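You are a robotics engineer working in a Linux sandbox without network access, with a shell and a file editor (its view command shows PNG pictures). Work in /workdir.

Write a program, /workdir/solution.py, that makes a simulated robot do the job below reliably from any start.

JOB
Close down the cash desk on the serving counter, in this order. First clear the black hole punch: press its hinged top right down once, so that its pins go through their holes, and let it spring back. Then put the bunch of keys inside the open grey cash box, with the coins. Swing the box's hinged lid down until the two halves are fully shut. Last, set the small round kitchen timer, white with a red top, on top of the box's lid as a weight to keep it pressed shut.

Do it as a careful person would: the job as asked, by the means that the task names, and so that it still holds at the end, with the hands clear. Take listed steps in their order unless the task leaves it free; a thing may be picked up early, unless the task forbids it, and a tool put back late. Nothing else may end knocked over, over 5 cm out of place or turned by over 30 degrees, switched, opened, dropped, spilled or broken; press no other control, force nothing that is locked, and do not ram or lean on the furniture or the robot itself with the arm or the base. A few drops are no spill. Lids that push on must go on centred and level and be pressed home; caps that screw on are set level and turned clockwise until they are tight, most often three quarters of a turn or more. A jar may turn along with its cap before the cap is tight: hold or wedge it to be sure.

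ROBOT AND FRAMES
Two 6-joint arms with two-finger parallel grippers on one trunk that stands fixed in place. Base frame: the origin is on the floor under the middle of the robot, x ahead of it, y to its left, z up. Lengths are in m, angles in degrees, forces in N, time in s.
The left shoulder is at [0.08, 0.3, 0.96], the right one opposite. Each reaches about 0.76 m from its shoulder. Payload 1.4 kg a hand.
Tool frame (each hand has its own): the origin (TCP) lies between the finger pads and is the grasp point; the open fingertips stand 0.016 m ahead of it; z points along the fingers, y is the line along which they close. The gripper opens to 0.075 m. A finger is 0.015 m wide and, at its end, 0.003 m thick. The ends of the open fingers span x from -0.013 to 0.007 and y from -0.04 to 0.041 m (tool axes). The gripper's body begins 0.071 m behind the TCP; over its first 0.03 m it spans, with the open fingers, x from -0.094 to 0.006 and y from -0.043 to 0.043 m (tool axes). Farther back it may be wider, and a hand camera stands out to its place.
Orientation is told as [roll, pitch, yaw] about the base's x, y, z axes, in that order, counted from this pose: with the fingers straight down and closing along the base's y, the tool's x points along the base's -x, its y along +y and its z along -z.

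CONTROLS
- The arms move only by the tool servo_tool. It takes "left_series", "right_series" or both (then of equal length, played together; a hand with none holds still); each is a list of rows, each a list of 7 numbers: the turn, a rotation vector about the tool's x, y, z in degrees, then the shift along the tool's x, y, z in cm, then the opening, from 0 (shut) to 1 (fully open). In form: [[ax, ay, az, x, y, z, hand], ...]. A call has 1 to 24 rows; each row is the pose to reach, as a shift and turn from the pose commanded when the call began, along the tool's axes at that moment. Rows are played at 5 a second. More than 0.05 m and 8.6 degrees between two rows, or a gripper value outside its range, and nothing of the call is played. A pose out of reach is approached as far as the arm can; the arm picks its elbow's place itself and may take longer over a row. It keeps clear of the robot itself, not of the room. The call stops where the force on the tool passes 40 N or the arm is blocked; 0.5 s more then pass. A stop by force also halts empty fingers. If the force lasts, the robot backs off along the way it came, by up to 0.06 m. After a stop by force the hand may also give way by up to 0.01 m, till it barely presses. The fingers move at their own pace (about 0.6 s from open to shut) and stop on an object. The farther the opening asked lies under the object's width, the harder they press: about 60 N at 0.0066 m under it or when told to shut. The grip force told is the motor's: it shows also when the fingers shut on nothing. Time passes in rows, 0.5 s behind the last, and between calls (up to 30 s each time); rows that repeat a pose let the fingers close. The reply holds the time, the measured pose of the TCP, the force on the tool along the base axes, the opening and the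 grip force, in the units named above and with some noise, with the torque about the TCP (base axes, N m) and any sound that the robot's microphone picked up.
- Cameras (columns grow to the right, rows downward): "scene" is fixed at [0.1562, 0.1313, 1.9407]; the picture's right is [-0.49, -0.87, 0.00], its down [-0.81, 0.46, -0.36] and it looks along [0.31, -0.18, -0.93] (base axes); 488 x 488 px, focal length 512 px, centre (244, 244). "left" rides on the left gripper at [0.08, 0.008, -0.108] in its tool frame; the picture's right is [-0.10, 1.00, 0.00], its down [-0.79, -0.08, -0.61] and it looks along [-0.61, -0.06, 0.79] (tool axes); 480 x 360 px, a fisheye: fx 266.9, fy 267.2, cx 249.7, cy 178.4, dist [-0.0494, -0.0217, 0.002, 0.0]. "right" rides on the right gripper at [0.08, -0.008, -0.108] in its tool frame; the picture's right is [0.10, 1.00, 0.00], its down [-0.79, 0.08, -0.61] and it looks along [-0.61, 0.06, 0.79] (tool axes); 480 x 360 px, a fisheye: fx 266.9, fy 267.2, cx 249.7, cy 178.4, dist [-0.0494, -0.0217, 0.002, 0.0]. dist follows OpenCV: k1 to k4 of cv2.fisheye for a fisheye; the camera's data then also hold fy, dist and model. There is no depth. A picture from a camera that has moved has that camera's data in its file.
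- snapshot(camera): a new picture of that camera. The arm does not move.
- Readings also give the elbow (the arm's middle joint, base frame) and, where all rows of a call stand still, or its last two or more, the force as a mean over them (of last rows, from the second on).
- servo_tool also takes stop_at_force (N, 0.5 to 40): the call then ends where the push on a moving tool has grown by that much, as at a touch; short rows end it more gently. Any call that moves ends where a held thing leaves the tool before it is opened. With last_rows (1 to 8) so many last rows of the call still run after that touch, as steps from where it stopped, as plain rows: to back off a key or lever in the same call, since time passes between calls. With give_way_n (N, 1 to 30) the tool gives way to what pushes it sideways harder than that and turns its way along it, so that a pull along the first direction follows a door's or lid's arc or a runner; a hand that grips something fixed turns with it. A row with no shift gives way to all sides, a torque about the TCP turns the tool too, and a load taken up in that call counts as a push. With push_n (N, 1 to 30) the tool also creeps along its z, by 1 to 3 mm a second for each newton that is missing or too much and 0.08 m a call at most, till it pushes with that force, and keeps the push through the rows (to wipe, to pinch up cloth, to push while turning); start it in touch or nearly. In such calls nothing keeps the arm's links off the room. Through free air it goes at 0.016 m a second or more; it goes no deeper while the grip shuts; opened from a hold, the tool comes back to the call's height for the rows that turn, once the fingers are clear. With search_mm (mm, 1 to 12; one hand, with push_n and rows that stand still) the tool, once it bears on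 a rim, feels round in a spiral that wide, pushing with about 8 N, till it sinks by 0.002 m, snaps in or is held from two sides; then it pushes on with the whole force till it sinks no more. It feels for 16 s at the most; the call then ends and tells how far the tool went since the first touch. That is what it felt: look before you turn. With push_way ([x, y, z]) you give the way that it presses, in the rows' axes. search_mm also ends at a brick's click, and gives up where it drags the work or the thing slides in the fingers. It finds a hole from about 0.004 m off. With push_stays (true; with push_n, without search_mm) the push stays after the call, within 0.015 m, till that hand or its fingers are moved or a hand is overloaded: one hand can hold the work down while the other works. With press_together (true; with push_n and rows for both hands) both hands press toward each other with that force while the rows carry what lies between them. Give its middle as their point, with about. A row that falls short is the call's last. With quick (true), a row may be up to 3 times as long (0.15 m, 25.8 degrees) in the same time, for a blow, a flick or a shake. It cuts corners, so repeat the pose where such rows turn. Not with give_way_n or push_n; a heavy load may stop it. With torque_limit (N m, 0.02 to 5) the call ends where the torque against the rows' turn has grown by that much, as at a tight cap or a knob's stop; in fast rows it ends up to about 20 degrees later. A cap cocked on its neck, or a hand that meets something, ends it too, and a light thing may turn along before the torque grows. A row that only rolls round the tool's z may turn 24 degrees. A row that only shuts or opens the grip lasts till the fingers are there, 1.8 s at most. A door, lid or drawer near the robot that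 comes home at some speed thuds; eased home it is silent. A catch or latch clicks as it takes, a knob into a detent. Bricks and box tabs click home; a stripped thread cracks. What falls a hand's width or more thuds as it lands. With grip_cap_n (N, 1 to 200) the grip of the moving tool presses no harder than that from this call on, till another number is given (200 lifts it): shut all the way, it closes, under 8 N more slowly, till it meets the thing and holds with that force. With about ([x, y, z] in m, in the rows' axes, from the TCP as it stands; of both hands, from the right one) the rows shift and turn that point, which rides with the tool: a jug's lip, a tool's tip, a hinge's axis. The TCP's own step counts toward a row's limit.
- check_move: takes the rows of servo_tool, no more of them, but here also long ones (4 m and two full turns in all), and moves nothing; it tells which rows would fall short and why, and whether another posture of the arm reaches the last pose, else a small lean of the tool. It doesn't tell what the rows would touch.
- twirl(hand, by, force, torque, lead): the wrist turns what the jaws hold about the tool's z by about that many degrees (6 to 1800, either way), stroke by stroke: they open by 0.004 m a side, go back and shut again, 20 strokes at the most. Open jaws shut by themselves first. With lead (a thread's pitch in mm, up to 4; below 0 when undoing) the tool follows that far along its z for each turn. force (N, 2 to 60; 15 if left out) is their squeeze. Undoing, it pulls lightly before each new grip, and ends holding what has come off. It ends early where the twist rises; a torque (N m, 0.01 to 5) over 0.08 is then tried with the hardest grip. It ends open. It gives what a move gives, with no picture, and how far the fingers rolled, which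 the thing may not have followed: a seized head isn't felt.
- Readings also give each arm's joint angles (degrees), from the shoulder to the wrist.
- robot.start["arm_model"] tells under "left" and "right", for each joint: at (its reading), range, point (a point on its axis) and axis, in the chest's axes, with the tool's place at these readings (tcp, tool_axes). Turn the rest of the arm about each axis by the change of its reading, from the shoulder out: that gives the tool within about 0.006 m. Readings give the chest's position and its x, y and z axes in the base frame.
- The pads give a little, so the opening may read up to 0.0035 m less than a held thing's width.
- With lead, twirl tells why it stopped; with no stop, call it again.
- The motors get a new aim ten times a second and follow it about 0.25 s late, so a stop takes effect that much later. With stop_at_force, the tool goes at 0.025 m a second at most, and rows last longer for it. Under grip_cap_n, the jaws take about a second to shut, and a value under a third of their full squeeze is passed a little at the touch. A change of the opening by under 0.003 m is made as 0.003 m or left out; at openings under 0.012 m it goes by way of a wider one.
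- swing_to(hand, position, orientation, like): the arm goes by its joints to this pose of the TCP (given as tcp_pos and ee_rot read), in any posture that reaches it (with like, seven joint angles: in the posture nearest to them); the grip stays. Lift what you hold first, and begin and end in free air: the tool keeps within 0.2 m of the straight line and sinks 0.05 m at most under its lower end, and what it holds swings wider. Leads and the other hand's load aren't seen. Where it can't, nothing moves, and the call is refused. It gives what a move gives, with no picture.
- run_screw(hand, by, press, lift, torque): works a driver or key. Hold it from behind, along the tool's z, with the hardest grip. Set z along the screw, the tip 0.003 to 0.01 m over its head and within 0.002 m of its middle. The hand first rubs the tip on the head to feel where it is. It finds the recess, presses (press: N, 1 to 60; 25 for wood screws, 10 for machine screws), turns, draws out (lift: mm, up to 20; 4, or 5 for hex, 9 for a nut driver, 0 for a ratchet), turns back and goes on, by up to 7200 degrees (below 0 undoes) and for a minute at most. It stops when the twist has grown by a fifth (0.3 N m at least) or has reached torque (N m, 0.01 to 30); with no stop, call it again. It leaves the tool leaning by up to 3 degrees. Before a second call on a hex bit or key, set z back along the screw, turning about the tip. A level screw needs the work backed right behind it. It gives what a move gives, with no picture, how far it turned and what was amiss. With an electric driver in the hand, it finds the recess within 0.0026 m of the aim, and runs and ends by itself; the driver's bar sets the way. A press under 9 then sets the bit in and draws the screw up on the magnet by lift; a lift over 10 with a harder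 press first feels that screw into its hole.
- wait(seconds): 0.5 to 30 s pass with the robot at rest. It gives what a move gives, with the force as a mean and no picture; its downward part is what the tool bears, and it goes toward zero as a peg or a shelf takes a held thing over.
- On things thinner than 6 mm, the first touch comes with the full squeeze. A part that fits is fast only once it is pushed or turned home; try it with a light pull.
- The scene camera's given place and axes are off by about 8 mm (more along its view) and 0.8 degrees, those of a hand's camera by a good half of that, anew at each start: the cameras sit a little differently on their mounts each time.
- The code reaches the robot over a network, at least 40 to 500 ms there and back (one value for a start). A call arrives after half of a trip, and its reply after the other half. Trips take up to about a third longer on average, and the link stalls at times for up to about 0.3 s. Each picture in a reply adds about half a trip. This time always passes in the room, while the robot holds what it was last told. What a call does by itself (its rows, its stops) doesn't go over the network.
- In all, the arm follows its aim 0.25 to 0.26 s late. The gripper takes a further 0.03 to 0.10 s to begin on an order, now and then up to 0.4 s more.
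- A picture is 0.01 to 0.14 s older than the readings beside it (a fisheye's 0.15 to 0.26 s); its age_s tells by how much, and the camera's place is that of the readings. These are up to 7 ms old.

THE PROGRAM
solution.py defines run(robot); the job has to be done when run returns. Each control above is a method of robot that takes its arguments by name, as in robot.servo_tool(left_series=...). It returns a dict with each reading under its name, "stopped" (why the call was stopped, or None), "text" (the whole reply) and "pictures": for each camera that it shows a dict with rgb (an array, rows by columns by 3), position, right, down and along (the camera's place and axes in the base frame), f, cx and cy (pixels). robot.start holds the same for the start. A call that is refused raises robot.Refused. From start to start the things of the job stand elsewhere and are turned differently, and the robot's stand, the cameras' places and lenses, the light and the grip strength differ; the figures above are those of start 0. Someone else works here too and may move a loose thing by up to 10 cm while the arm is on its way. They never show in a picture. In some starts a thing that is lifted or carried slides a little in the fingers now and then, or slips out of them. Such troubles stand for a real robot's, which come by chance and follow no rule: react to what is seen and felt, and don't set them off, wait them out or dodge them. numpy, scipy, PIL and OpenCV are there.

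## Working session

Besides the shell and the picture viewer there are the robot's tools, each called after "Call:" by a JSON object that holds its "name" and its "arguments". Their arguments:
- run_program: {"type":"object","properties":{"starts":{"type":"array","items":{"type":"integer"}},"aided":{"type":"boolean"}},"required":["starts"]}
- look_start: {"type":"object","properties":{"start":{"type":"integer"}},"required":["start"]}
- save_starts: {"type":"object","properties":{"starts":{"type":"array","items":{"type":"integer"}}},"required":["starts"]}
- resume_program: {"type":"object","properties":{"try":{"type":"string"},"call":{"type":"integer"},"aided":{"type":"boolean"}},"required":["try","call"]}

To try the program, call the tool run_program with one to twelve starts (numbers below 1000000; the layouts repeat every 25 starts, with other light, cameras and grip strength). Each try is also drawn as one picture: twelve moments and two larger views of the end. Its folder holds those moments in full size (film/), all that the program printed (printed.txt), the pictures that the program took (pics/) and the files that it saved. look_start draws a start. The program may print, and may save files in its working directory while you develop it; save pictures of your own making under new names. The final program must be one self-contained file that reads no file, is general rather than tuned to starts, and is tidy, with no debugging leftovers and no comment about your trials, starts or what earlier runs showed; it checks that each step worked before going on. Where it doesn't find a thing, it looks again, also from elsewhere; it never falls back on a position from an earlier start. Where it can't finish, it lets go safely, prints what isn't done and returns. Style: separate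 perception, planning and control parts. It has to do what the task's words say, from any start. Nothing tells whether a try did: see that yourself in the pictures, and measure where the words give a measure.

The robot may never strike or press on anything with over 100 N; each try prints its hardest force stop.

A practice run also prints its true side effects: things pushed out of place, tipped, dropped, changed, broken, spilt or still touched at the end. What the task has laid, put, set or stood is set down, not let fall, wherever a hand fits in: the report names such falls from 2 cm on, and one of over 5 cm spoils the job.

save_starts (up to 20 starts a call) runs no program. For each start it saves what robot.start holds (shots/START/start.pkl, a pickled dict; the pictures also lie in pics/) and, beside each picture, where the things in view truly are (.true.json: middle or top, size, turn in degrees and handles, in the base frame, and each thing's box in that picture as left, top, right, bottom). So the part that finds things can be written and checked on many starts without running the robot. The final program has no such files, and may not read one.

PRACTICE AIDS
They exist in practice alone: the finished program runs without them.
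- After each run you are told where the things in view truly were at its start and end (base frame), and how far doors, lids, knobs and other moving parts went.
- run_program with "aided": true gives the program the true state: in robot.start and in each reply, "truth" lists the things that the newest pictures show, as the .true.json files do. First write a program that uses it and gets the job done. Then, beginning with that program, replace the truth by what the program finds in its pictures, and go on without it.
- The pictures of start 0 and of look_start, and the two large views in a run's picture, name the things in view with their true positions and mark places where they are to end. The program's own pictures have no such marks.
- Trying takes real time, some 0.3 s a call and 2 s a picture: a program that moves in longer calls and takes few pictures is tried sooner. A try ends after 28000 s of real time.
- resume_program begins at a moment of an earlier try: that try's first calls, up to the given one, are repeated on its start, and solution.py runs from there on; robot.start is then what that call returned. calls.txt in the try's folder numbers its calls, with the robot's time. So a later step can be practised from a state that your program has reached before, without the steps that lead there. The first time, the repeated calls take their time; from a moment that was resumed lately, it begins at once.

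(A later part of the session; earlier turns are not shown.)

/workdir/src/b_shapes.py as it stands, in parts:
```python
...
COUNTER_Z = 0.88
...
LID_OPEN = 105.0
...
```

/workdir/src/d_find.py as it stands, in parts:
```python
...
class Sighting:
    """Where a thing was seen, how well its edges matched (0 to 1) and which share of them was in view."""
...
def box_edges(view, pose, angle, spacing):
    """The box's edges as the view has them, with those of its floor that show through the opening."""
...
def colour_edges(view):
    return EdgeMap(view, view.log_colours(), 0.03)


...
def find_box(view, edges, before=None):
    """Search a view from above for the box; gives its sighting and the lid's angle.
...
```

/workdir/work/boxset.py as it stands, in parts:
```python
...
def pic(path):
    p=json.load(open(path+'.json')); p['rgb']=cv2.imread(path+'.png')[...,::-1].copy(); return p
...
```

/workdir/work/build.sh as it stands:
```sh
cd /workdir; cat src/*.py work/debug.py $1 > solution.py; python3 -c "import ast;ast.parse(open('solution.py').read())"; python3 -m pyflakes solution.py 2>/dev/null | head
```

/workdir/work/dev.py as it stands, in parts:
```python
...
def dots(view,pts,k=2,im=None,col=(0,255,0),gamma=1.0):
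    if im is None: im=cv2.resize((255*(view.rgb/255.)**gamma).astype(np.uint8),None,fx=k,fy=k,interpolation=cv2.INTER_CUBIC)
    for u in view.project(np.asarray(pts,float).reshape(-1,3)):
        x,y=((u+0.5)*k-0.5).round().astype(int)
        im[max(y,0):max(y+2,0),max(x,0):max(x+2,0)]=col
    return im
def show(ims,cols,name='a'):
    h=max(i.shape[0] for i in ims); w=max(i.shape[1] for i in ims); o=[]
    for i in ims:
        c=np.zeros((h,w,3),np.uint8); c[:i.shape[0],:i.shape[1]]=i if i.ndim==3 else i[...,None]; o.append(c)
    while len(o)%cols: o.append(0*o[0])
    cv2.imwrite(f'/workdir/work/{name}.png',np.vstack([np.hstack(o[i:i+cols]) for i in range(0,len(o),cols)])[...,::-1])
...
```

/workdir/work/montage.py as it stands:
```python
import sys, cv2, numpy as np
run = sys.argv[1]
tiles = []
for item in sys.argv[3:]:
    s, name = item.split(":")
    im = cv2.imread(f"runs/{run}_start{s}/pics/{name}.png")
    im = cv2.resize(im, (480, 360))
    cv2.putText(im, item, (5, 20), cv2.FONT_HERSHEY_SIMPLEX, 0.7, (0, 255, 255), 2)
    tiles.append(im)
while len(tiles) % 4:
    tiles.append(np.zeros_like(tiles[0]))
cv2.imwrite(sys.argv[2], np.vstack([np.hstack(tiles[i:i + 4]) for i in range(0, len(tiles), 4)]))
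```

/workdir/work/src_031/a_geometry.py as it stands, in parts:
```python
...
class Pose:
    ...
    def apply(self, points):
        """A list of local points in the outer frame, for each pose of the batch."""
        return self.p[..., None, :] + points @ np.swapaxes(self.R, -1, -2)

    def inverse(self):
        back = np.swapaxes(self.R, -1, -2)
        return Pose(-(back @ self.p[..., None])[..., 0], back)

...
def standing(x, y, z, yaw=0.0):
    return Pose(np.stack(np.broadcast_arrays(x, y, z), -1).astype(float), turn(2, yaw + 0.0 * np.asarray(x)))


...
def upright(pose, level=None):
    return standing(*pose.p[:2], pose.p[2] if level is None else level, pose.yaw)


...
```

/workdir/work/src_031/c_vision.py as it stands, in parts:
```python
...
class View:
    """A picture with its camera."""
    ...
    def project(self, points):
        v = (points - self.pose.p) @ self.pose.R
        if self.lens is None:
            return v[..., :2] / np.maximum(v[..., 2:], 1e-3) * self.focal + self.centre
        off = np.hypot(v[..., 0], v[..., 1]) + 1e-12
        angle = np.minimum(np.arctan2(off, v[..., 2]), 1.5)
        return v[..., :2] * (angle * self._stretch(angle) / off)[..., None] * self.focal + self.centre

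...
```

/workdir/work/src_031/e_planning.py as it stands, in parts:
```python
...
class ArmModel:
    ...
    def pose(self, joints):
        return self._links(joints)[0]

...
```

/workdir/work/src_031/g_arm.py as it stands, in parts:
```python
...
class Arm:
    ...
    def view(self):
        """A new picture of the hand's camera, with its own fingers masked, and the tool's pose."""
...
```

```bash
cat /tmp/bash_jobs.1000/cbe2b016c57e/stdout /tmp/bash_jobs.1000/cbe2b016c57e/stderr
```

```text
224 | 004 lid 105 0.52 0mm | 144 lid 0 0.49 1mm | 189 lid 0 0.45 1mm
225 | 004 lid 105 0.57 1mm | 144 lid 0 0.50 3mm | 154 lid 0 0.51 4mm | 196 lid 0 0.50 4mm
226 | 004 lid 105 0.62 0mm | 071 lid 105 0.63 0mm | 146 lid 0 0.49 3mm | 188 lid 0 0.49 3mm
227 | 004 lid 105 0.57 0mm | 148 lid 0 0.56 2mm | 195 lid 0 0.54 2mm
228 | 004 lid 105 0.52 1mm | 143 lid 0 0.58 1mm | 187 lid 0 0.58 1mm
229 | 004 lid 105 0.57 0mm | 112 lid 105 0.55 1mm | 152 lid 0 0.53 2mm | 194 lid 0 0.51 2mm
230 | 004 lid 105 0.55 1mm | 139 lid 0 0.53 1mm | 149 lid 0 0.53 1mm | 193 lid 0 0.52 1mm
231 | 004 lid 105 0.57 0mm | 158 lid 0 0.56 2mm | 203 lid 0 0.56 2mm
232 | 004 lid 105 0.56 1mm | 075 lid 105 0.56 1mm | 151 lid 0 0.54 5mm | 200 lid 0 0.53 5mm
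233 | 004 lid 105 0.58 0mm | 149 lid 0 0.52 2mm | 192 lid 0 0.51 2mm
234 | 004 lid 105 0.62 1mm | 145 lid 0 0.55 1mm | 189 lid 0 0.53 1mm
235 | 004 lid 105 0.58 0mm | 140 lid 0 0.58 1mm | 180 lid 0 0.57 1mm
236 | 004 lid 105 0.60 0mm | 077 lid 105 0.60 1mm | 162 lid 0 0.55 1mm | 209 lid 0 0.53 1mm
237 | 004 lid 105 0.55 1mm | 151 lid 0 0.51 2mm | 194 lid 0 0.47 2mm
238 | 004 lid 105 0.61 0mm | 155 lid 0 0.51 2mm | 198 lid 0 0.51 2mm
239 | 004 lid 105 0.59 0mm | 156 lid 0 0.55 2mm | 203 lid 0 0.55 2mm
240 | 004 lid 105 0.64 1mm | 090 lid 105 0.64 1mm | 140 lid 105 0.64 1mm | 183 lid 0 0.60 2mm | 273 lid 0 0.56 2mm
241 | 004 lid 105 0.59 1mm | 143 lid 0 0.45 8mm | 189 lid 0 0.44 8mm
242 | 004 lid 105 0.54 1mm | 150 lid 0 0.52 1mm | 195 lid 0 0.52 2mm
243 | 004 lid 105 0.51 0mm | 142 lid 0 0.48 1mm | 185 lid 0 0.45 1mm
244 | 004 lid 105 0.61 0mm | 076 lid 105 0.61 0mm | 157 lid 0 0.53 0mm | 198 lid 0 0.52 0mm
245 | 004 lid 105 0.57 1mm | 137 lid 0 0.50 1mm | 177 lid 0 0.49 1mm
246 | 004 lid 105 0.54 0mm | 146 lid 0 0.50 0mm | 156 lid 0 0.55 1mm | 182 lid 0 0.43 1mm | 203 lid 0 0.50 1mm
247 | 004 lid 105 0.64 0mm | 070 lid 105 0.64 0mm | 169 lid 0 0.61 1mm | 212 lid 0 0.62 1mm
248 | 004 lid 105 0.50 3mm | 034 lid 105 0.50 3mm | 035 lid 105 0.50 3mm | 066 lid 105 0.50 3mm | 174 lid 105 0.49 2mm
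249 | 004 lid 105 0.55 0mm | 086 lid 105 0.55 0mm | 163 lid 0 0.51 1mm | 210 lid 0 0.50 1mm
250 | 004 lid 105 0.59 1mm | 144 lid 0 0.56 2mm | 186 lid 0 0.53 1mm
251 | 004 lid 105 0.64 0mm | 142 lid 0 0.56 1mm | 177 lid 0 0.55 1mm | 217 lid 0 0.55 1mm
252 | 004 lid 105 0.57 0mm | 153 lid 0 0.57 5mm | 198 lid 0 0.54 5mm
253 | 004 lid 105 0.52 2mm | 146 lid 0 0.54 1mm | 190 lid 0 0.54 1mm
254 | 004 lid 105 0.59 1mm | 106 lid 105 0.58 2mm | 144 lid 0 0.56 4mm | 187 lid 0 0.55 5mm
255 | 004 lid 105 0.53 0mm | 156 lid 0 0.55 0mm | 200 lid 0 0.50 0mm
256 | 004 lid 105 0.50 0mm | 145 lid 0 0.62 2mm | 188 lid 0 0.60 2mm
257 | 004 lid 105 0.42 1mm | 096 lid 105 0.42 1mm | 108 lid 105 0.42 1mm | 191 lid 0 0.38 2mm | 234 lid 0 0.39 2mm
258 | 004 lid 105 0.60 0mm | 149 lid 0 0.51 2mm | 181 lid 0 0.51 2mm | 224 lid 0 0.50 3mm
259 | 004 lid 105 0.59 0mm | 147 lid 0 0.55 2mm | 193 lid 0 0.55 2mm
```

```bash
cd /workdir/work; cat > t_257.py <<'EOF'
from boxset import *
D='/workdir/runs/031_start257/pics/'
v=View(pic(D+'004_scene')); b,_=find_box(v,colour_edges(v)); box=upright(b.pose,COUNTER_Z); fix=box@b.pose.inverse()
ims=[]
for n in ('004_scene','191_scene'):
    v=View(pic(D+n)); v.pose=fix@v.pose; q,lid=find_box(v,colour_edges(v),box); print(q.match,q.share)
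    c=(2*v.project(q.pose.p)).astype(int)
    for im in (dots(v,np.zeros((0,3))),dots(v,q.pose.apply(box_edges(v,q.pose,lid,0.006)[0]))):
        ims.append(im[max(c[1]-200,0):c[1]+200,max(c[0]-220,0):c[0]+220])
show(ims,4)
EOF
OMP_NUM_THREADS=1 python3 t_257.py
```

```text
0.41952128507653064 1.0
0.38530534882391176 1.0
```

View /workdir/work/a.png

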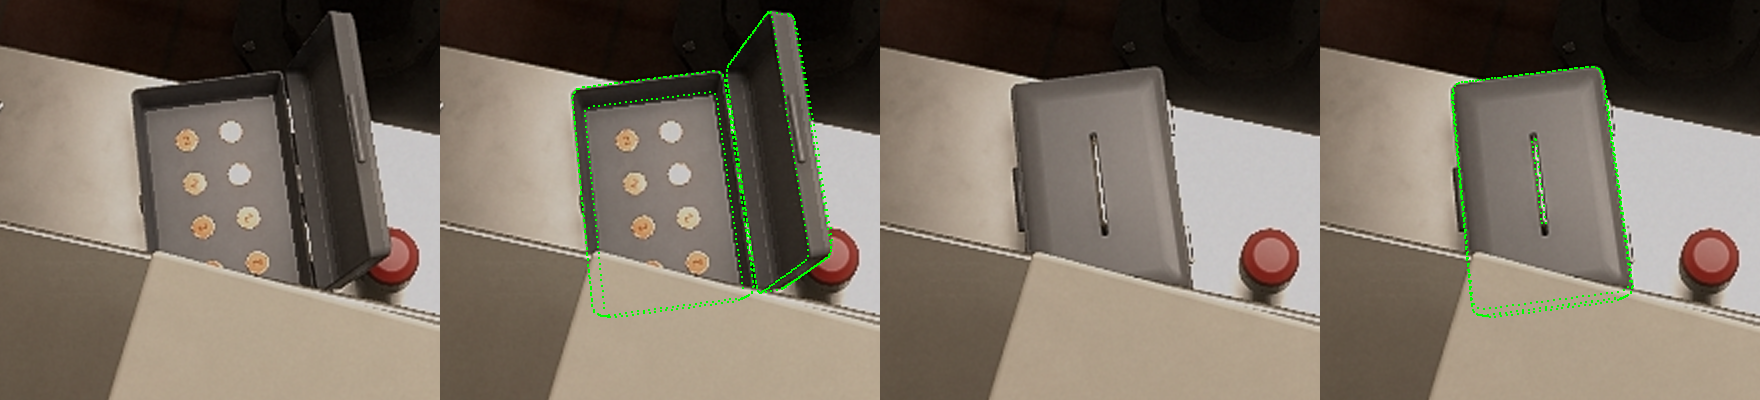

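```bash
cd /workdir && cat work/debug.py && cat > work/x_blind.py <<'EOF'


_find_box, _state = find_box, {"n": 0}


def find_box(view, edges, before=None):
    if view.lens is not None:
        return _find_box(view, edges, before)
    _state["n"] += 1
    sighting, angle = _find_box(view, edges, before)
    if _state["n"] == 1:
        _state["false"] = abs(sighting.pose.yaw - 17) < 5
    if not _state["false"]:
        return replace(sighting, match=0.2), angle
    if _state["n"] == 1:
        return Sighting(standing(0.496, 0.277, 0.875, 89.0), 0.39, 1.0), LID_OPEN
    return sighting, angle
EOF
sh work/build.sh work/x_blind.py
```

```text
import pickle, copy
np.set_printoptions(precision=1, suppress=True, linewidth=200)
VIEWS, LINES, CLOCK, MOVES = [], [], [0], []
def log(*a):
    line = " ".join(f"{x:.4g}" if isinstance(x, float) else str(x) for x in a)
    LINES.append(f"[{CLOCK[0]}] " + line)
    if not line.startswith("  "): print(LINES[-1])
def watch(job):
    class Spy:
        def __init__(s, r): s.r = r; s.start = r.start; s.Refused = r.Refused
        def __getattr__(s, n):
            def f(**k):
                CLOCK[0] += 1; r = getattr(s.r, n)(**k)
                if r.get("stopped"): log("STOPPED", r["stopped"])
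                for l in r.get("text", "").splitlines():
                    if l.startswith("heard") or "reach" in l or "short" in l: log(l)
                if n == "snapshot":
                    c = k["camera"]; a = job.arms.get(c)
                    VIEWS.append(dict(n=CLOCK[0], cam=c, pic=r["pictures"][c], truth=r.get("truth"), fix=(np.zeros(3), np.eye(3)) if job.scene_fix is None else (job.scene_fix.p, job.scene_fix.R),
                        desk={k: (v.p, v.R) if isinstance(v, Pose) else v for k, v in vars(job.desk).items()},
                        arms={h: dict(read=(a.reading.p, a.reading.R), err=a.model.joint_error, base=a.model.base, width=a.width,
                                      mount=(a.mount.p, a.mount.R), told=(a.told_mount.p, a.told_mount.R)) for h, a in job.arms.items()}))
                return r
            return f
    def spy_play(arm):
        play = arm.play
        def f(aims, *a, **k):
            first = arm.aim; ok = play(aims, *a, **k)
            MOVES.append(dict(n=CLOCK[0], hand=arm.hand, first=(first.p, first.R), aims=[(q.p, q.R) for q in aims], read=(arm.reading.p, arm.reading.R),
                              force=arm.force, width=arm.width, ok=ok, joints=arm.reply[arm.hand + "_joint angles"]))
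            return ok
        arm.play = f
    for a in job.arms.values(): spy_play(a)
    job.robot = Spy(job.robot)
    for a in job.arms.values(): a.robot = job.robot
def dump(job):
    pickle.dump(MOVES, open("moves.pkl", "wb")); pickle.dump(VIEWS, open("views.pkl", "wb")); open("log.txt", "w").write("\n".join(LINES) + "\n")
```

Call:
{"name": "run_program", "arguments": {"starts": [248,239]}}

```text
start 248: the program ran to its end; ended at 501 s after 210 calls; force stops 0; side effects: none; picture: runs/037_start248/film.png
truly, at the start (base frame, m): hole punch lever middle [0.51, 0.21, 0.938], turned to -0.0 degrees (shut 0.0, open 16.0); bunch of keys middle [0.479, -0.424, 0.883], turned -80.0 degrees; cash box top [0.529, -0.113, 0.884], turned 17.0 degrees; cash box lid middle [0.49, 0.011, 1.014], turned to 105.0 degrees (shut 0.0, open 105.0); kitchen timer middle [0.54, 0.099, 0.897], turned 85.0 degrees; coin middle [0.468, -0.164, 0.885], turned 121.0 degrees; coin middle [0.45, -0.117, 0.885], turned -39.0 degrees; hole punch middle [0.52, 0.21, 0.899], turned -90.0 degrees; coin middle [0.515, -0.145, 0.885], turned 81.0 degrees; coin middle [0.497, -0.099, 0.885], turned -79.0 degrees; cash box middle [0.529, -0.113, 0.906], turned 17.0 degrees; coin middle [0.561, -0.127, 0.885], turned 41.0 degrees; dial middle [0.54, 0.099, 0.928], turned to 0.0 degrees (shut 0.0, open 355.0); coin middle [0.543, -0.081, 0.885], turned -119.0 degrees; coin middle [0.608, -0.109, 0.885], turned 1.0 degrees; guest pager middle [0.67, 0.3, 0.89], turned -90.0 degrees
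truly, at the end (base frame, m): hole punch lever middle [0.51, 0.21, 0.938], turned to -0.0 degrees (shut 0.0, open 16.0); cash box lid middle [0.53, -0.115, 0.956], turned to -0.0 degrees (shut 0.0, open 105.0); kitchen timer middle [0.543, -0.153, 0.98], turned 14.0 degrees; hole punch middle [0.52, 0.21, 0.899], turned -90.0 degrees; desk bell middle [0.57, 0.57, 0.911], turned 90.0 degrees; dial middle [0.543, -0.153, 1.01], turned to 0.0 degrees (shut 0.0, open 355.0); card reader enter key middle [0.635, -0.493, 0.905], slid to -0.0 (shut 0.0, open 0.002); card reader cancel key middle [0.64, -0.461, 0.905], slid to -0.0 (shut 0.0, open 0.002)
truly, parts that move: hole punch lever turns from 0 (shut) to 16 (open) degrees: -0 at the start, -0 to 16 on the way, -0 at the end; cash box lid turns from 0 (shut) to 105 (open) degrees: 105 at the start, -0 to 105 on the way, -0 at the end; dial turns from 0 (shut) to 355 (open) degrees: 0 at the start, 0 to 0 on the way, 0 at the end; card reader cancel key slides from 0 (shut) to 2 (open) mm: -0 at the start, -0 to -0 on the way, -0 at the end; card reader enter key slides from 0 (shut) to 2 (open) mm: -0 at the start, -0 to -0 on the way, -0 at the end; card reader five key slides from 0 (shut) to 2 (open) mm: -0 at the start, -0 to -0 on the way, -0 at the end; coffee machine switch turns from -7 (shut) to 7 (open) degrees: -7 at the start, -7 to -7 on the way, -7 at the end; butter lid turns from 0 (shut) to 95 (open) degrees: -0 at the start, -0 to -0 on the way, -0 at the end
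get_ready: the left camera does not find the box where it was
[93] heard: thud
[164] heard: click
The cash desk is closed down.

start 239: the program ran to its end; ended at 856 s after 282 calls; force stops 0; side effects: none; picture: runs/037_start239/film.png
truly, at the start (base frame, m): hole punch lever middle [0.51, 0.21, 0.938], turned to -0.0 degrees (shut 0.0, open 16.0); bunch of keys middle [0.599, -0.328, 0.883], turned 54.0 degrees; cash box top [0.528, -0.107, 0.884], turned 96.0 degrees; cash box lid middle [0.399, -0.121, 1.014], turned to 105.0 degrees (shut 0.0, open 105.0); kitchen timer middle [0.453, 0.093, 0.897], turned -64.0 degrees; hole punch middle [0.52, 0.21, 0.899], turned -90.0 degrees; coin middle [0.517, -0.185, 0.885], turned 40.0 degrees; dial middle [0.453, 0.093, 0.928], turned to 0.0 degrees (shut 0.0, open 355.0); coin middle [0.508, -0.136, 0.885], turned 0.0 degrees; coin middle [0.499, -0.087, 0.885], turned -40.0 degrees; coin middle [0.566, -0.176, 0.885], turned -160.0 degrees; cash box middle [0.528, -0.107, 0.906], turned 96.0 degrees; coin middle [0.557, -0.127, 0.885], turned 160.0 degrees; coin middle [0.49, -0.038, 0.885], turned -80.0 degrees; coin middle [0.548, -0.078, 0.885], turned 120.0 degrees; coin middle [0.539, -0.029, 0.885], turned 80.0 degrees
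truly, at the end (base frame, m): hole punch lever middle [0.51, 0.21, 0.938], turned to -0.0 degrees (shut 0.0, open 16.0); bunch of keys middle [0.541, -0.149, 0.888], turned 51.0 degrees; cash box top [0.53, -0.108, 0.884], turned 95.0 degrees; cash box lid middle [0.532, -0.108, 0.956], turned to -0.0 degrees (shut 0.0, open 105.0); kitchen timer middle [0.574, -0.105, 0.98], turned -66.0 degrees; coin middle [0.517, -0.186, 0.885], turned 39.0 degrees; coin middle [0.509, -0.137, 0.885], turned -1.0 degrees; coin middle [0.567, -0.178, 0.885], turned -161.0 degrees; card reader cancel key middle [0.64, -0.461, 0.905], slid to -0.0 (shut 0.0, open 0.002); dial middle [0.574, -0.105, 1.01], turned to 0.0 degrees (shut 0.0, open 355.0); card reader enter key middle [0.635, -0.493, 0.905], slid to -0.0 (shut 0.0, open 0.002); cash box middle [0.53, -0.108, 0.906], turned 95.0 degrees; coin middle [0.501, -0.088, 0.885], turned -41.0 degrees; coin middle [0.558, -0.129, 0.885], turned 159.0 degrees; hole punch middle [0.52, 0.21, 0.899], turned -90.0 degrees; card reader five key middle [0.669, -0.483, 0.911], slid to -0.0 (shut 0.0, open 0.002)
truly, parts that move: hole punch lever turns from 0 (shut) to 16 (open) degrees: -0 at the start, -0 to 16 on the way, -0 at the end; cash box lid turns from 0 (shut) to 105 (open) degrees: 105 at the start, -0 to 105 on the way, -0 at the end; dial turns from 0 (shut) to 355 (open) degrees: 0 at the start, 0 to 0 on the way, 0 at the end; card reader cancel key slides from 0 (shut) to 2 (open) mm: -0 at the start, -0 to -0 on the way, -0 at the end; card reader enter key slides from 0 (shut) to 2 (open) mm: -0 at the start, -0 to -0 on the way, -0 at the end; card reader five key slides from 0 (shut) to 2 (open) mm: -0 at the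 start, -0 to -0 on the way, -0 at the end; coffee machine switch turns from -7 (shut) to 7 (open) degrees: -7 at the start, -7 to -7 on the way, -7 at the end; pager one key slides from 0 (shut) to 4 (open) mm: -0 at the start, -0 to -0 on the way, -0 at the end
get_ready: the box cannot be found
[105] heard: thud
stow_keys: the keys have moved
[147] STOPPED stopped in row 1 (right hand): the held thing left the tool; the commanded pose is now the measured one
stow_keys: the right arm was stopped: stopped in row 1 (right hand): the held thing left the tool; the commanded pose is now the measured one
[230] heard: click
The cash desk is closed down.
```

```bash
cd /workdir && grep -E "see box|STEP|TROUBLE|  lid" runs/037_start239/log.txt | cut -c1-110 | head -70; echo; grep -E "see box|STEP|TROUBLE" runs/037_start248/log.txt | cut -c1-110 | head -24; python3 work/montage.py 037 work/m.png $(ls runs/037_start239/pics/*.png | xargs -n1 basename | sed 's/.png//' | sed -n 4,19p | sed 's/^/239:/')
```

```text
[0]   STEP get_ready
[3]   see box [ 531.7 -102.6  866.2] 96.4 match 0.20 share 1.00
[7]   see box [ 705.5 -722.1  879.9] -84.4 match 0.34 share 1.00
[10]   see box [ 457.8 -403.8  873.9] 90.5 match 0.31 share 0.84
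[12]   see box [ 675.9 -706.4  878.9] -87.8 match 0.35 share 0.94
[15]   see box [734.2 223.3 880.4] -21.3 match 0.26 share 0.98
[17]   see box [740.   83.6 877.1] -79.2 match 0.14 share 0.84
[20]   see box [ 785.7 -754.2  879.8] -68.2 match 0.36 share 1.00
[22]   see box [620.5 622.3 881.1] -81.1 match 0.09 share 0.93
[25]   see box [611.   39.  881.4] -101.0 match 0.25 share 0.91
[32]   see box [733.3 318.2 878.5] -86.3 match 0.20 share 1.00
[35]   see box [766.3 274.4 878.4] -156.1 match -0.01 share 0.85
[38]   see box [726.1 181.3 879.5] -92.2 match 0.24 share 0.91
[41]   see box [407.8 181.  877.3] 91.2 match 0.13 share 0.74
[44]   see box [481.4 407.5 882.6] 83.6 match 0.32 share 0.85
[47]   see box [466.7 255.6 880.4] 90.8 match 0.33 share 0.75
[47]   TROUBLE the box cannot be found
[51]   see box [ 531.8 -102.7  864.9] 96.4 match 0.20 share 1.00
[53]   see box [ 581.  -618.   878.3] 92.3 match 0.20 share 0.95
[55]   see box [ 593.  -606.8  878.3] -98.2 match 0.22 share 0.76
[57]   see box [ 578.5 -595.3  885.2] 73.5 match 0.20 share 0.81
[60]   see box [ 434.1 -378.6  875.3] 93.2 match 0.33 share 0.84
[62]   see box [530.8 -97.1 867.1] 99.9 match 0.47 share 0.95
[62]   lid 105
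[64]   see box [ 531.7 -102.6  866.2] 96.4 match 0.20 share 1.00
[66]   see box [ 517.1 -103.2  872.3] 96.9 match 0.47 share 0.94
[66]   lid 105
[70]   see box [ 537.4 -116.9  901.3] 94.4 match 0.51 share 0.98
[73]   see box [ 517.5 -104.   880. ] 96.4 match 0.49 share 0.90
[75]   see box [516.5 -95.6 881.6] 97.1 match 0.54 share 0.96
[81]   see box [ 527.8 -100.5  880. ] 97.5 match 0.50 share 0.80
[84]   see box [ 522.1 -114.8  870.8] 97.1 match 0.52 share 0.81
[87]   see box [ 526.9 -103.1  884.5] 95.8 match 0.47 share 1.00
[87]   STEP clear_punch
[108]   STEP stow_keys
[116]   TROUBLE the keys have moved
[121]   see box [ 531.7 -102.7  865.4] 96.4 match 0.20 share 1.00
[123]   see box [ 525.  -102.9  879.5] 96.5 match 0.54 share 0.50
[123]   lid 105
[147]   TROUBLE the right arm was stopped: stopped in row 1 (right hand): the held thing left the tool; the co
[152]   see box [ 531.6 -102.7  866. ] 96.4 match 0.20 share 1.00
[154]   see box [ 528.4 -103.2  880.4] 95.8 match 0.52 share 0.77
[154]   lid 105
[178]   see box [527.2 -98.5 881.3] 97.4 match 0.52 share 0.46
[194]   STEP swing_lid
[200]   see box [ 532.9 -114.5  879.2] 97.5 match 0.60 share 0.70
[206]    lid 0 [-5.1 -2.7 -0.4] [-8.3 -2.6  0.7] 2.864 
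[207]    lid 0 [-1.3 -0.8  2.9] [-6.9 -2.8  3.8] 8.184 
[209]    lid 0 [ 0.2  1.2 -1.5] [-4.1  0.4  0.9] 7.128 
[211]    lid 0 [0.7 0.3 1. ] [-1.7  1.5  1.4] 1.926 
[212]    lid 0 [-0.3  0.   2.4] [-0.7  1.7  3.2] 9.593 
[213]    lid 0 [ 0.8 -0.4 -2.5] [1.  1.3 0.3] 6.485 
[215]    lid 0 [ 2.1  0.2 -0.2] [ 4.7  2.5 -1.3] 8.243 
[216]    lid 0 [-2.7  0.4 -0.5] [ 3.   3.  -2.4] 5.559 
[218]    lid 0 [ 1.   0.8 -0.2] [ 6.   4.4 -5.3] 7.487 
[219]    lid 0 [-1.4 -0.1 -2.6] [ 6.2  4.3 -9.3] 9.014 
[221]    lid 0 [-3.3 -0.9 -1.3] [ -0.    3.3 -11.3] 5.489 
[223]    lid 0 [ 1.7 -0.4 -0.6] [  1.7   3.1 -12.3] 7.438 
[237]   see box [ 533.3 -103.5  875.5] 95.5 match 0.20 share 1.00
[239]   see box [ 526.4 -104.1  878.7] 97.1 match 0.47 share 0.99
[239]   lid 0
[239]   STEP latch_lid
[239]   STEP weight_lid
[261]   see box [ 532.3 -104.6  883.5] 96.1 match 0.68 share 0.40
[280]   see box [ 533.  -103.5  873.8] 95.7 match 0.20 share 1.00
[282]   see box [ 531.9 -101.9  875.6] 96.3 match 0.44 share 0.74
[282]   lid 0

[0]   STEP get_ready
[3]   see box [496. 277. 875.] 89.0 match 0.39 share 1.00
[7]   see box [478.  283.4 891.3] 92.9 match 0.24 share 0.78
[10]   see box [491.7 251.1 867. ] 90.2 match 0.25 share 0.76
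[13]   see box [469.  294.1 907.1] 93.1 match 0.38 share 0.71
[16]   see box [528.1 266.6 882. ] 88.3 match 0.24 share 1.00
[19]   see box [479.9 252.2 878.4] 89.4 match 0.41 share 0.77
[22]   see box [480.  300.9 891.4] 90.9 match 0.36 share 0.68
[25]   see box [498.7 289.  886.3] 90.9 match 0.17 share 0.90
[32]   see box [ 513.1 -117.3  874.2] 18.6 match 0.38 share 0.83
[35]   see box [ 508.8 -119.   877.8] 18.5 match 0.27 share 0.46
[38]   see box [ 425.6 -432.7  883.5] 95.0 match 0.25 share 0.77
[41]   see box [ 440.9 -625.   879.4] -85.6 match 0.25 share 0.89
[44]   see box [ 526.1 -116.9  876.6] 18.1 match 0.43 share 0.84
[44]   TROUBLE the left camera does not find the box where it was
[47]   see box [ 536.5 -109.   892.1] 16.6 match 0.46 share 1.00
[48]   see box [ 533.8 -110.1  887.8] 16.6 match 0.49 share 1.00
[51]   see box [ 519.1 -107.7  876.3] 15.2 match 0.24 share 0.96
[55]   see box [ 531.2 -121.   843.5] 17.3 match 0.51 share 0.84
[57]   see box [ 544.4 -115.9  872.7] 16.4 match 0.50 share 0.87
[60]   see box [ 527.3 -129.9  874.3] 15.9 match 0.51 share 0.89
[63]   see box [ 536.7 -110.3  886.8] 17.4 match 0.53 share 0.76
[69]   see box [ 536.8 -111.3  882.8] 18.4 match 0.54 share 0.88
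[72]   see box [ 534.3 -108.9  879.3] 17.0 match 0.50 share 0.90
```

View /workdir/work/m.png

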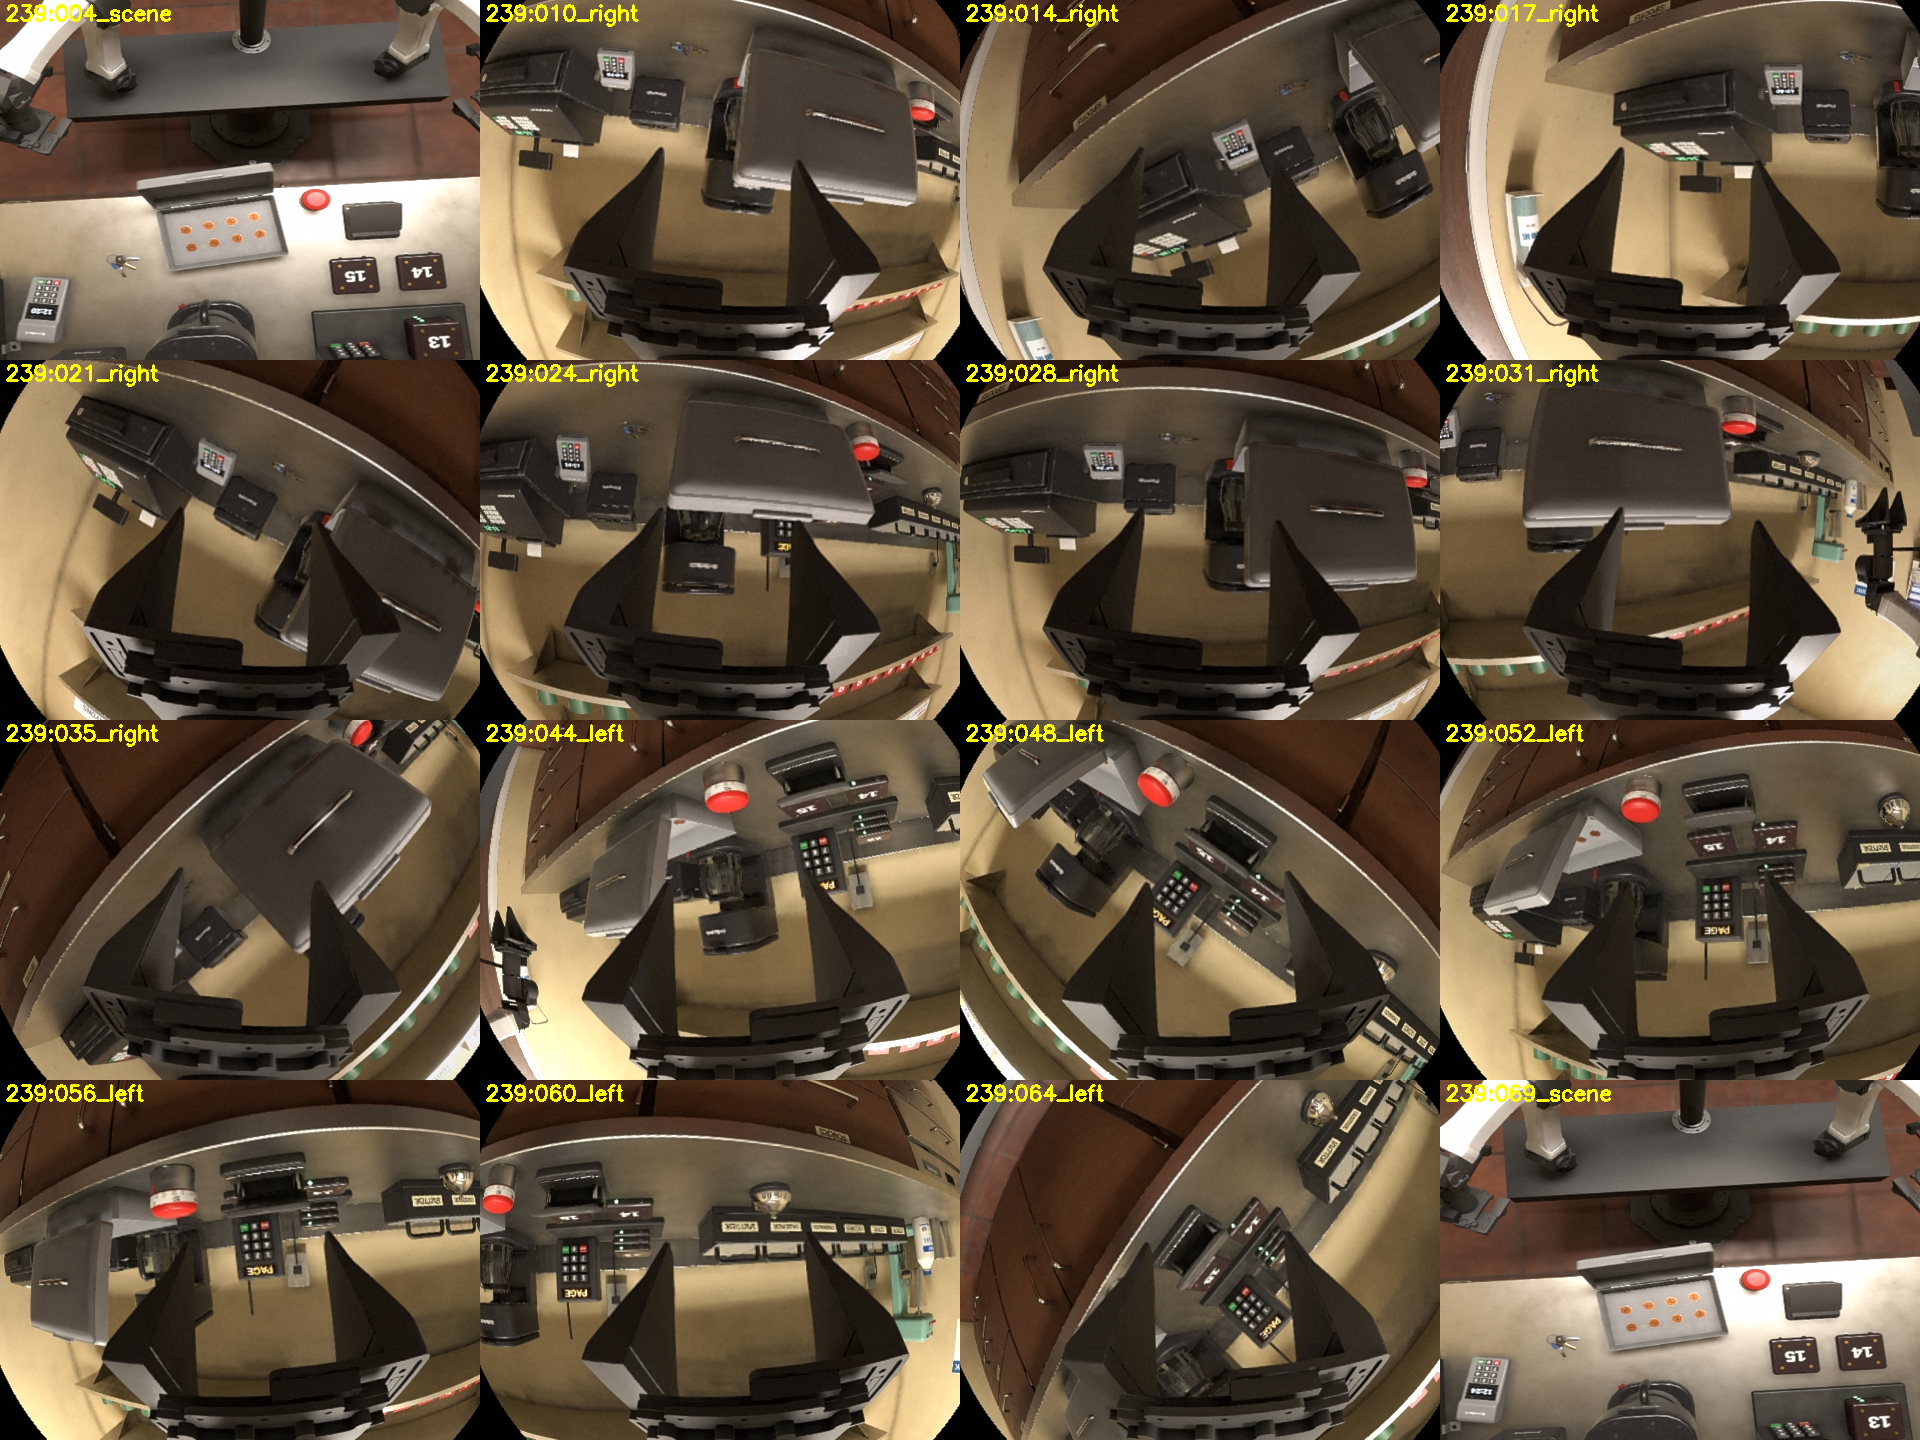

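```bash
cd /workdir && python3 work/final.py && diff work/keep_029_final.py solution.py; md5sum solution.py
```

```text
1760 lines; over 130: 0 over 120: 0
225a226
> BOX_FLOOR_GRID = np.array(list(product(np.linspace(-0.1, 0.1, 41), np.linspace(-0.05, 0.05, 21), [BOX_FLOOR_Z])))
509a511,515
> def mottling(view, brightness, points):
>     """How unevenly bright a surface is, apart from small dark things that lie on it."""
>     return np.diff(np.percentile(view.sample(brightness, points[None]), [30, 90]))[0]
> 
> 
513,514c519,521
<     A box that has been seen `before` may have had its lid moved since. What stands higher than
<     the shut lid, a raised lid or else the handle, tells the lid's angle.
---
>     At first its plain floor tells the box from clutter. A box that has been seen `before` is sought near there,
>     and its lid may have been moved since. What stands higher than the shut lid, a raised lid or else the handle,
>     tells the lid's angle.
516c523,528
<     def best_of(candidates):
---
>     brightness = view.log_colours().mean(2)
> 
>     def clutter(pose):
>         return 0.5 * max(mottling(view, brightness, pose.apply(BOX_FLOOR_GRID)) - 0.25, 0) if before is None else 0.0
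> 
>     def best_of(candidates, count):
521,523c533,538
<             high = [part[model[0][:, 2] > LID_TOP_Z + 0.003] for part in model]
<             found.append((sighting.merit + 0.5 * judge(edges, high, sighting.pose).merit, sighting.pose, angle))
<         return max(found, key=lambda f: f[0])[1:]
---
>             high = judge(edges, [part[model[0][:, 2] > LID_TOP_Z + 0.003] for part in model], sighting.pose)
>             found.append((sighting.merit + 0.5 * high.merit - clutter(sighting.pose), sighting.pose, angle))
>         return [entry[1:] for entry in sorted(found, key=lambda entry: -entry[0])[:count]]
> 
>     def around(candidates, shifts):
>         return [(pose @ standing(x, y, 0), angle) for (pose, angle), x, y in product(candidates, shifts, shifts)]
535c550,551
<             guesses = [guess for guess in guesses if apart(guess, before)[1] < 45][:4] + [upright(before, COUNTER_Z)]
---
>             guesses = [guess for guess in guesses if np.all(np.less(apart(guess, before), (0.15, 45)))]
>             guesses = guesses[:4] + [upright(before, COUNTER_Z)]
537,539c553,556
<     pose, angle = best_of(candidates)
<     pose, _ = best_of((pose @ standing(x, y, 0), angle) for x, y in product(np.linspace(-0.02, 0.02, 5), repeat=2))
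<     return track_box(view, edges, pose, angle, [0.3, 0.3, 1.0, 0.005, 0.005, 0.01], pose.p), angle
---
>     candidates = best_of(around(best_of(candidates, 4), (-0.012, 0.0, 0.012)), 1)
>     pose, angle = best_of(around(candidates, np.linspace(-0.016, 0.016, 5)), 1)[0]
>     sighting = track_box(view, edges, pose, angle, [0.3, 0.3, 1.0, 0.005, 0.005, 0.01], pose.p)
>     return replace(sighting, match=sighting.match - clutter(sighting.pose)), angle
1592c1609,1616
<         self.calibrate()
---
>         try:
>             self.calibrate()
>         except Trouble:
>             # What was taken for the box may be something else: start afresh with the hands' cameras.
>             self.park()
>             self.desk, self.scene_fix = Desk(), None
>             self.search_for("box")
>             raise
77ad069fc5a697c5bd2de96cee03f1ec  solution.py
```

Call:
{"name": "run_program", "arguments": {"starts": [248,356]}}

```text
start 248: the program ran to its end; ended at 307 s after 148 calls; force stops 0; side effects: none; picture: runs/038_start248/film.png
truly, at the start (base frame, m): hole punch lever middle [0.51, 0.21, 0.938], turned to -0.0 degrees (shut 0.0, open 16.0); bunch of keys middle [0.479, -0.424, 0.883], turned -80.0 degrees; cash box top [0.529, -0.113, 0.884], turned 17.0 degrees; cash box lid middle [0.49, 0.011, 1.014], turned to 105.0 degrees (shut 0.0, open 105.0); kitchen timer middle [0.54, 0.099, 0.897], turned 85.0 degrees; coin middle [0.468, -0.164, 0.885], turned 121.0 degrees; coin middle [0.45, -0.117, 0.885], turned -39.0 degrees; hole punch middle [0.52, 0.21, 0.899], turned -90.0 degrees; coin middle [0.515, -0.145, 0.885], turned 81.0 degrees; coin middle [0.497, -0.099, 0.885], turned -79.0 degrees; cash box middle [0.529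, -0.113, 0.906], turned 17.0 degrees; coin middle [0.561, -0.127, 0.885], turned 41.0 degrees; dial middle [0.54, 0.099, 0.928], turned to 0.0 degrees (shut 0.0, open 355.0); coin middle [0.543, -0.081, 0.885], turned -119.0 degrees; coin middle [0.608, -0.109, 0.885], turned 1.0 degrees; guest pager middle [0.67, 0.3, 0.89], turned -90.0 degrees
truly, at the end (base frame, m): hole punch lever middle [0.51, 0.21, 0.938], turned to -0.0 degrees (shut 0.0, open 16.0); cash box lid middle [0.53, -0.115, 0.956], turned to -0.0 degrees (shut 0.0, open 105.0); kitchen timer middle [0.546, -0.153, 0.98], turned 8.0 degrees; hole punch middle [0.52, 0.21, 0.899], turned -90.0 degrees; desk bell middle [0.57, 0.57, 0.911], turned 90.0 degrees; dial middle [0.546, -0.153, 1.01], turned to 0.0 degrees (shut 0.0, open 355.0); card reader enter key middle [0.635, -0.493, 0.905], slid to -0.0 (shut 0.0, open 0.002); card reader cancel key middle [0.64, -0.461, 0.905], slid to -0.0 (shut 0.0, open 0.002); cash box middle [0.529, -0.113, 0.906], turned 17.0 degrees
truly, parts that move: hole punch lever turns from 0 (shut) to 16 (open) degrees: -0 at the start, -0 to 16 on the way, -0 at the end; cash box lid turns from 0 (shut) to 105 (open) degrees: 105 at the start, -0 to 105 on the way, -0 at the end; dial turns from 0 (shut) to 355 (open) degrees: 0 at the start, 0 to 0 on the way, 0 at the end; card reader cancel key slides from 0 (shut) to 2 (open) mm: -0 at the start, -0 to -0 on the way, -0 at the end; card reader enter key slides from 0 (shut) to 2 (open) mm: -0 at the start, -0 to -0 on the way, -0 at the end; coffee machine switch turns from -7 (shut) to 7 (open) degrees: -7 at the start, -7 to -7 on the way, -7 at the end; card reader five key slides from 0 (shut) to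 2 (open) mm: -0 at the start, -0 to -0 on the way, -0 at the end; butter lid turns from 0 (shut) to 95 (open) degrees: -0 at the start, -0 to -0 on the way, -0 at the end
The cash desk is closed down.

start 356: the program ran to its end; ended at 356 s after 180 calls; force stops 0; side effects: none; picture: runs/038_start356/film.png
truly, at the start (base frame, m): hole punch lever middle [0.56, 0.21, 0.938], turned to -0.0 degrees (shut 0.0, open 16.0); bunch of keys middle [0.539, -0.292, 0.883], turned 42.0 degrees; cash box top [0.575, -0.098, 0.884], turned 4.0 degrees; cash box lid middle [0.565, 0.032, 1.014], turned to 105.0 degrees (shut 0.0, open 105.0); kitchen timer middle [0.627, 0.06, 0.897], turned -167.0 degrees; coin middle [0.505, -0.134, 0.885], turned 109.0 degrees; hole punch middle [0.57, 0.21, 0.899], turned -90.0 degrees; coin middle [0.554, -0.126, 0.885], turned 68.0 degrees; coin middle [0.497, -0.084, 0.885], turned -52.0 degrees; coin middle [0.547, -0.077, 0.885], turned -92.0 degrees; cash box middle [0.575, -0.098, 0.906], turned 4.0 degrees; coin middle [0.603, -0.119, 0.885], turned 28.0 degrees; coin middle [0.596, -0.07, 0.885], turned -132.0 degrees; coin middle [0.653, -0.112, 0.885], turned -12.0 degrees; guest pager middle [0.72, 0.3, 0.89], turned -90.0 degrees; card reader cancel key middle [0.69, -0.461, 0.905], slid to -0.0 (shut 0.0, open 0.002)
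truly, at the end (base frame, m): hole punch lever middle [0.56, 0.21, 0.938], turned to -0.0 degrees (shut 0.0, open 16.0); cash box lid middle [0.575, -0.101, 0.956], turned to -0.0 degrees (shut 0.0, open 105.0); kitchen timer middle [0.55, -0.055, 0.98], turned 167.0 degrees; hole punch middle [0.57, 0.21, 0.899], turned -90.0 degrees
truly, parts that move: hole punch lever turns from 0 (shut) to 16 (open) degrees: -0 at the start, -0 to 16 on the way, -0 at the end; cash box lid turns from 0 (shut) to 105 (open) degrees: 105 at the start, -0 to 105 on the way, -0 at the end; card reader cancel key slides from 0 (shut) to 2 (open) mm: -0 at the start, -0 to -0 on the way, -0 at the end; card reader enter key slides from 0 (shut) to 2 (open) mm: -0 at the start, -0 to -0 on the way, -0 at the end; dial turns from 0 (shut) to 355 (open) degrees: 0 at the start, 0 to 0.3 on the way, 0.3 at the end; coffee machine switch turns from -7 (shut) to 7 (open) degrees: -7 at the start, -7 to -7 on the way, -7 at the end; card reader five key slides from 0 (shut) to 2 (open) mm: -0 at the start, -0 to -0 on the way, -0 at the end; butter lid turns from 0 (shut) to 95 (open) degrees: -0 at the start, -0 to -0 on the way, -0 at the end
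stow_keys: the right arm was stopped: stopped in row 4 (right hand): the held thing left the tool; the commanded pose is now the measured one
The cash desk is closed down.
```

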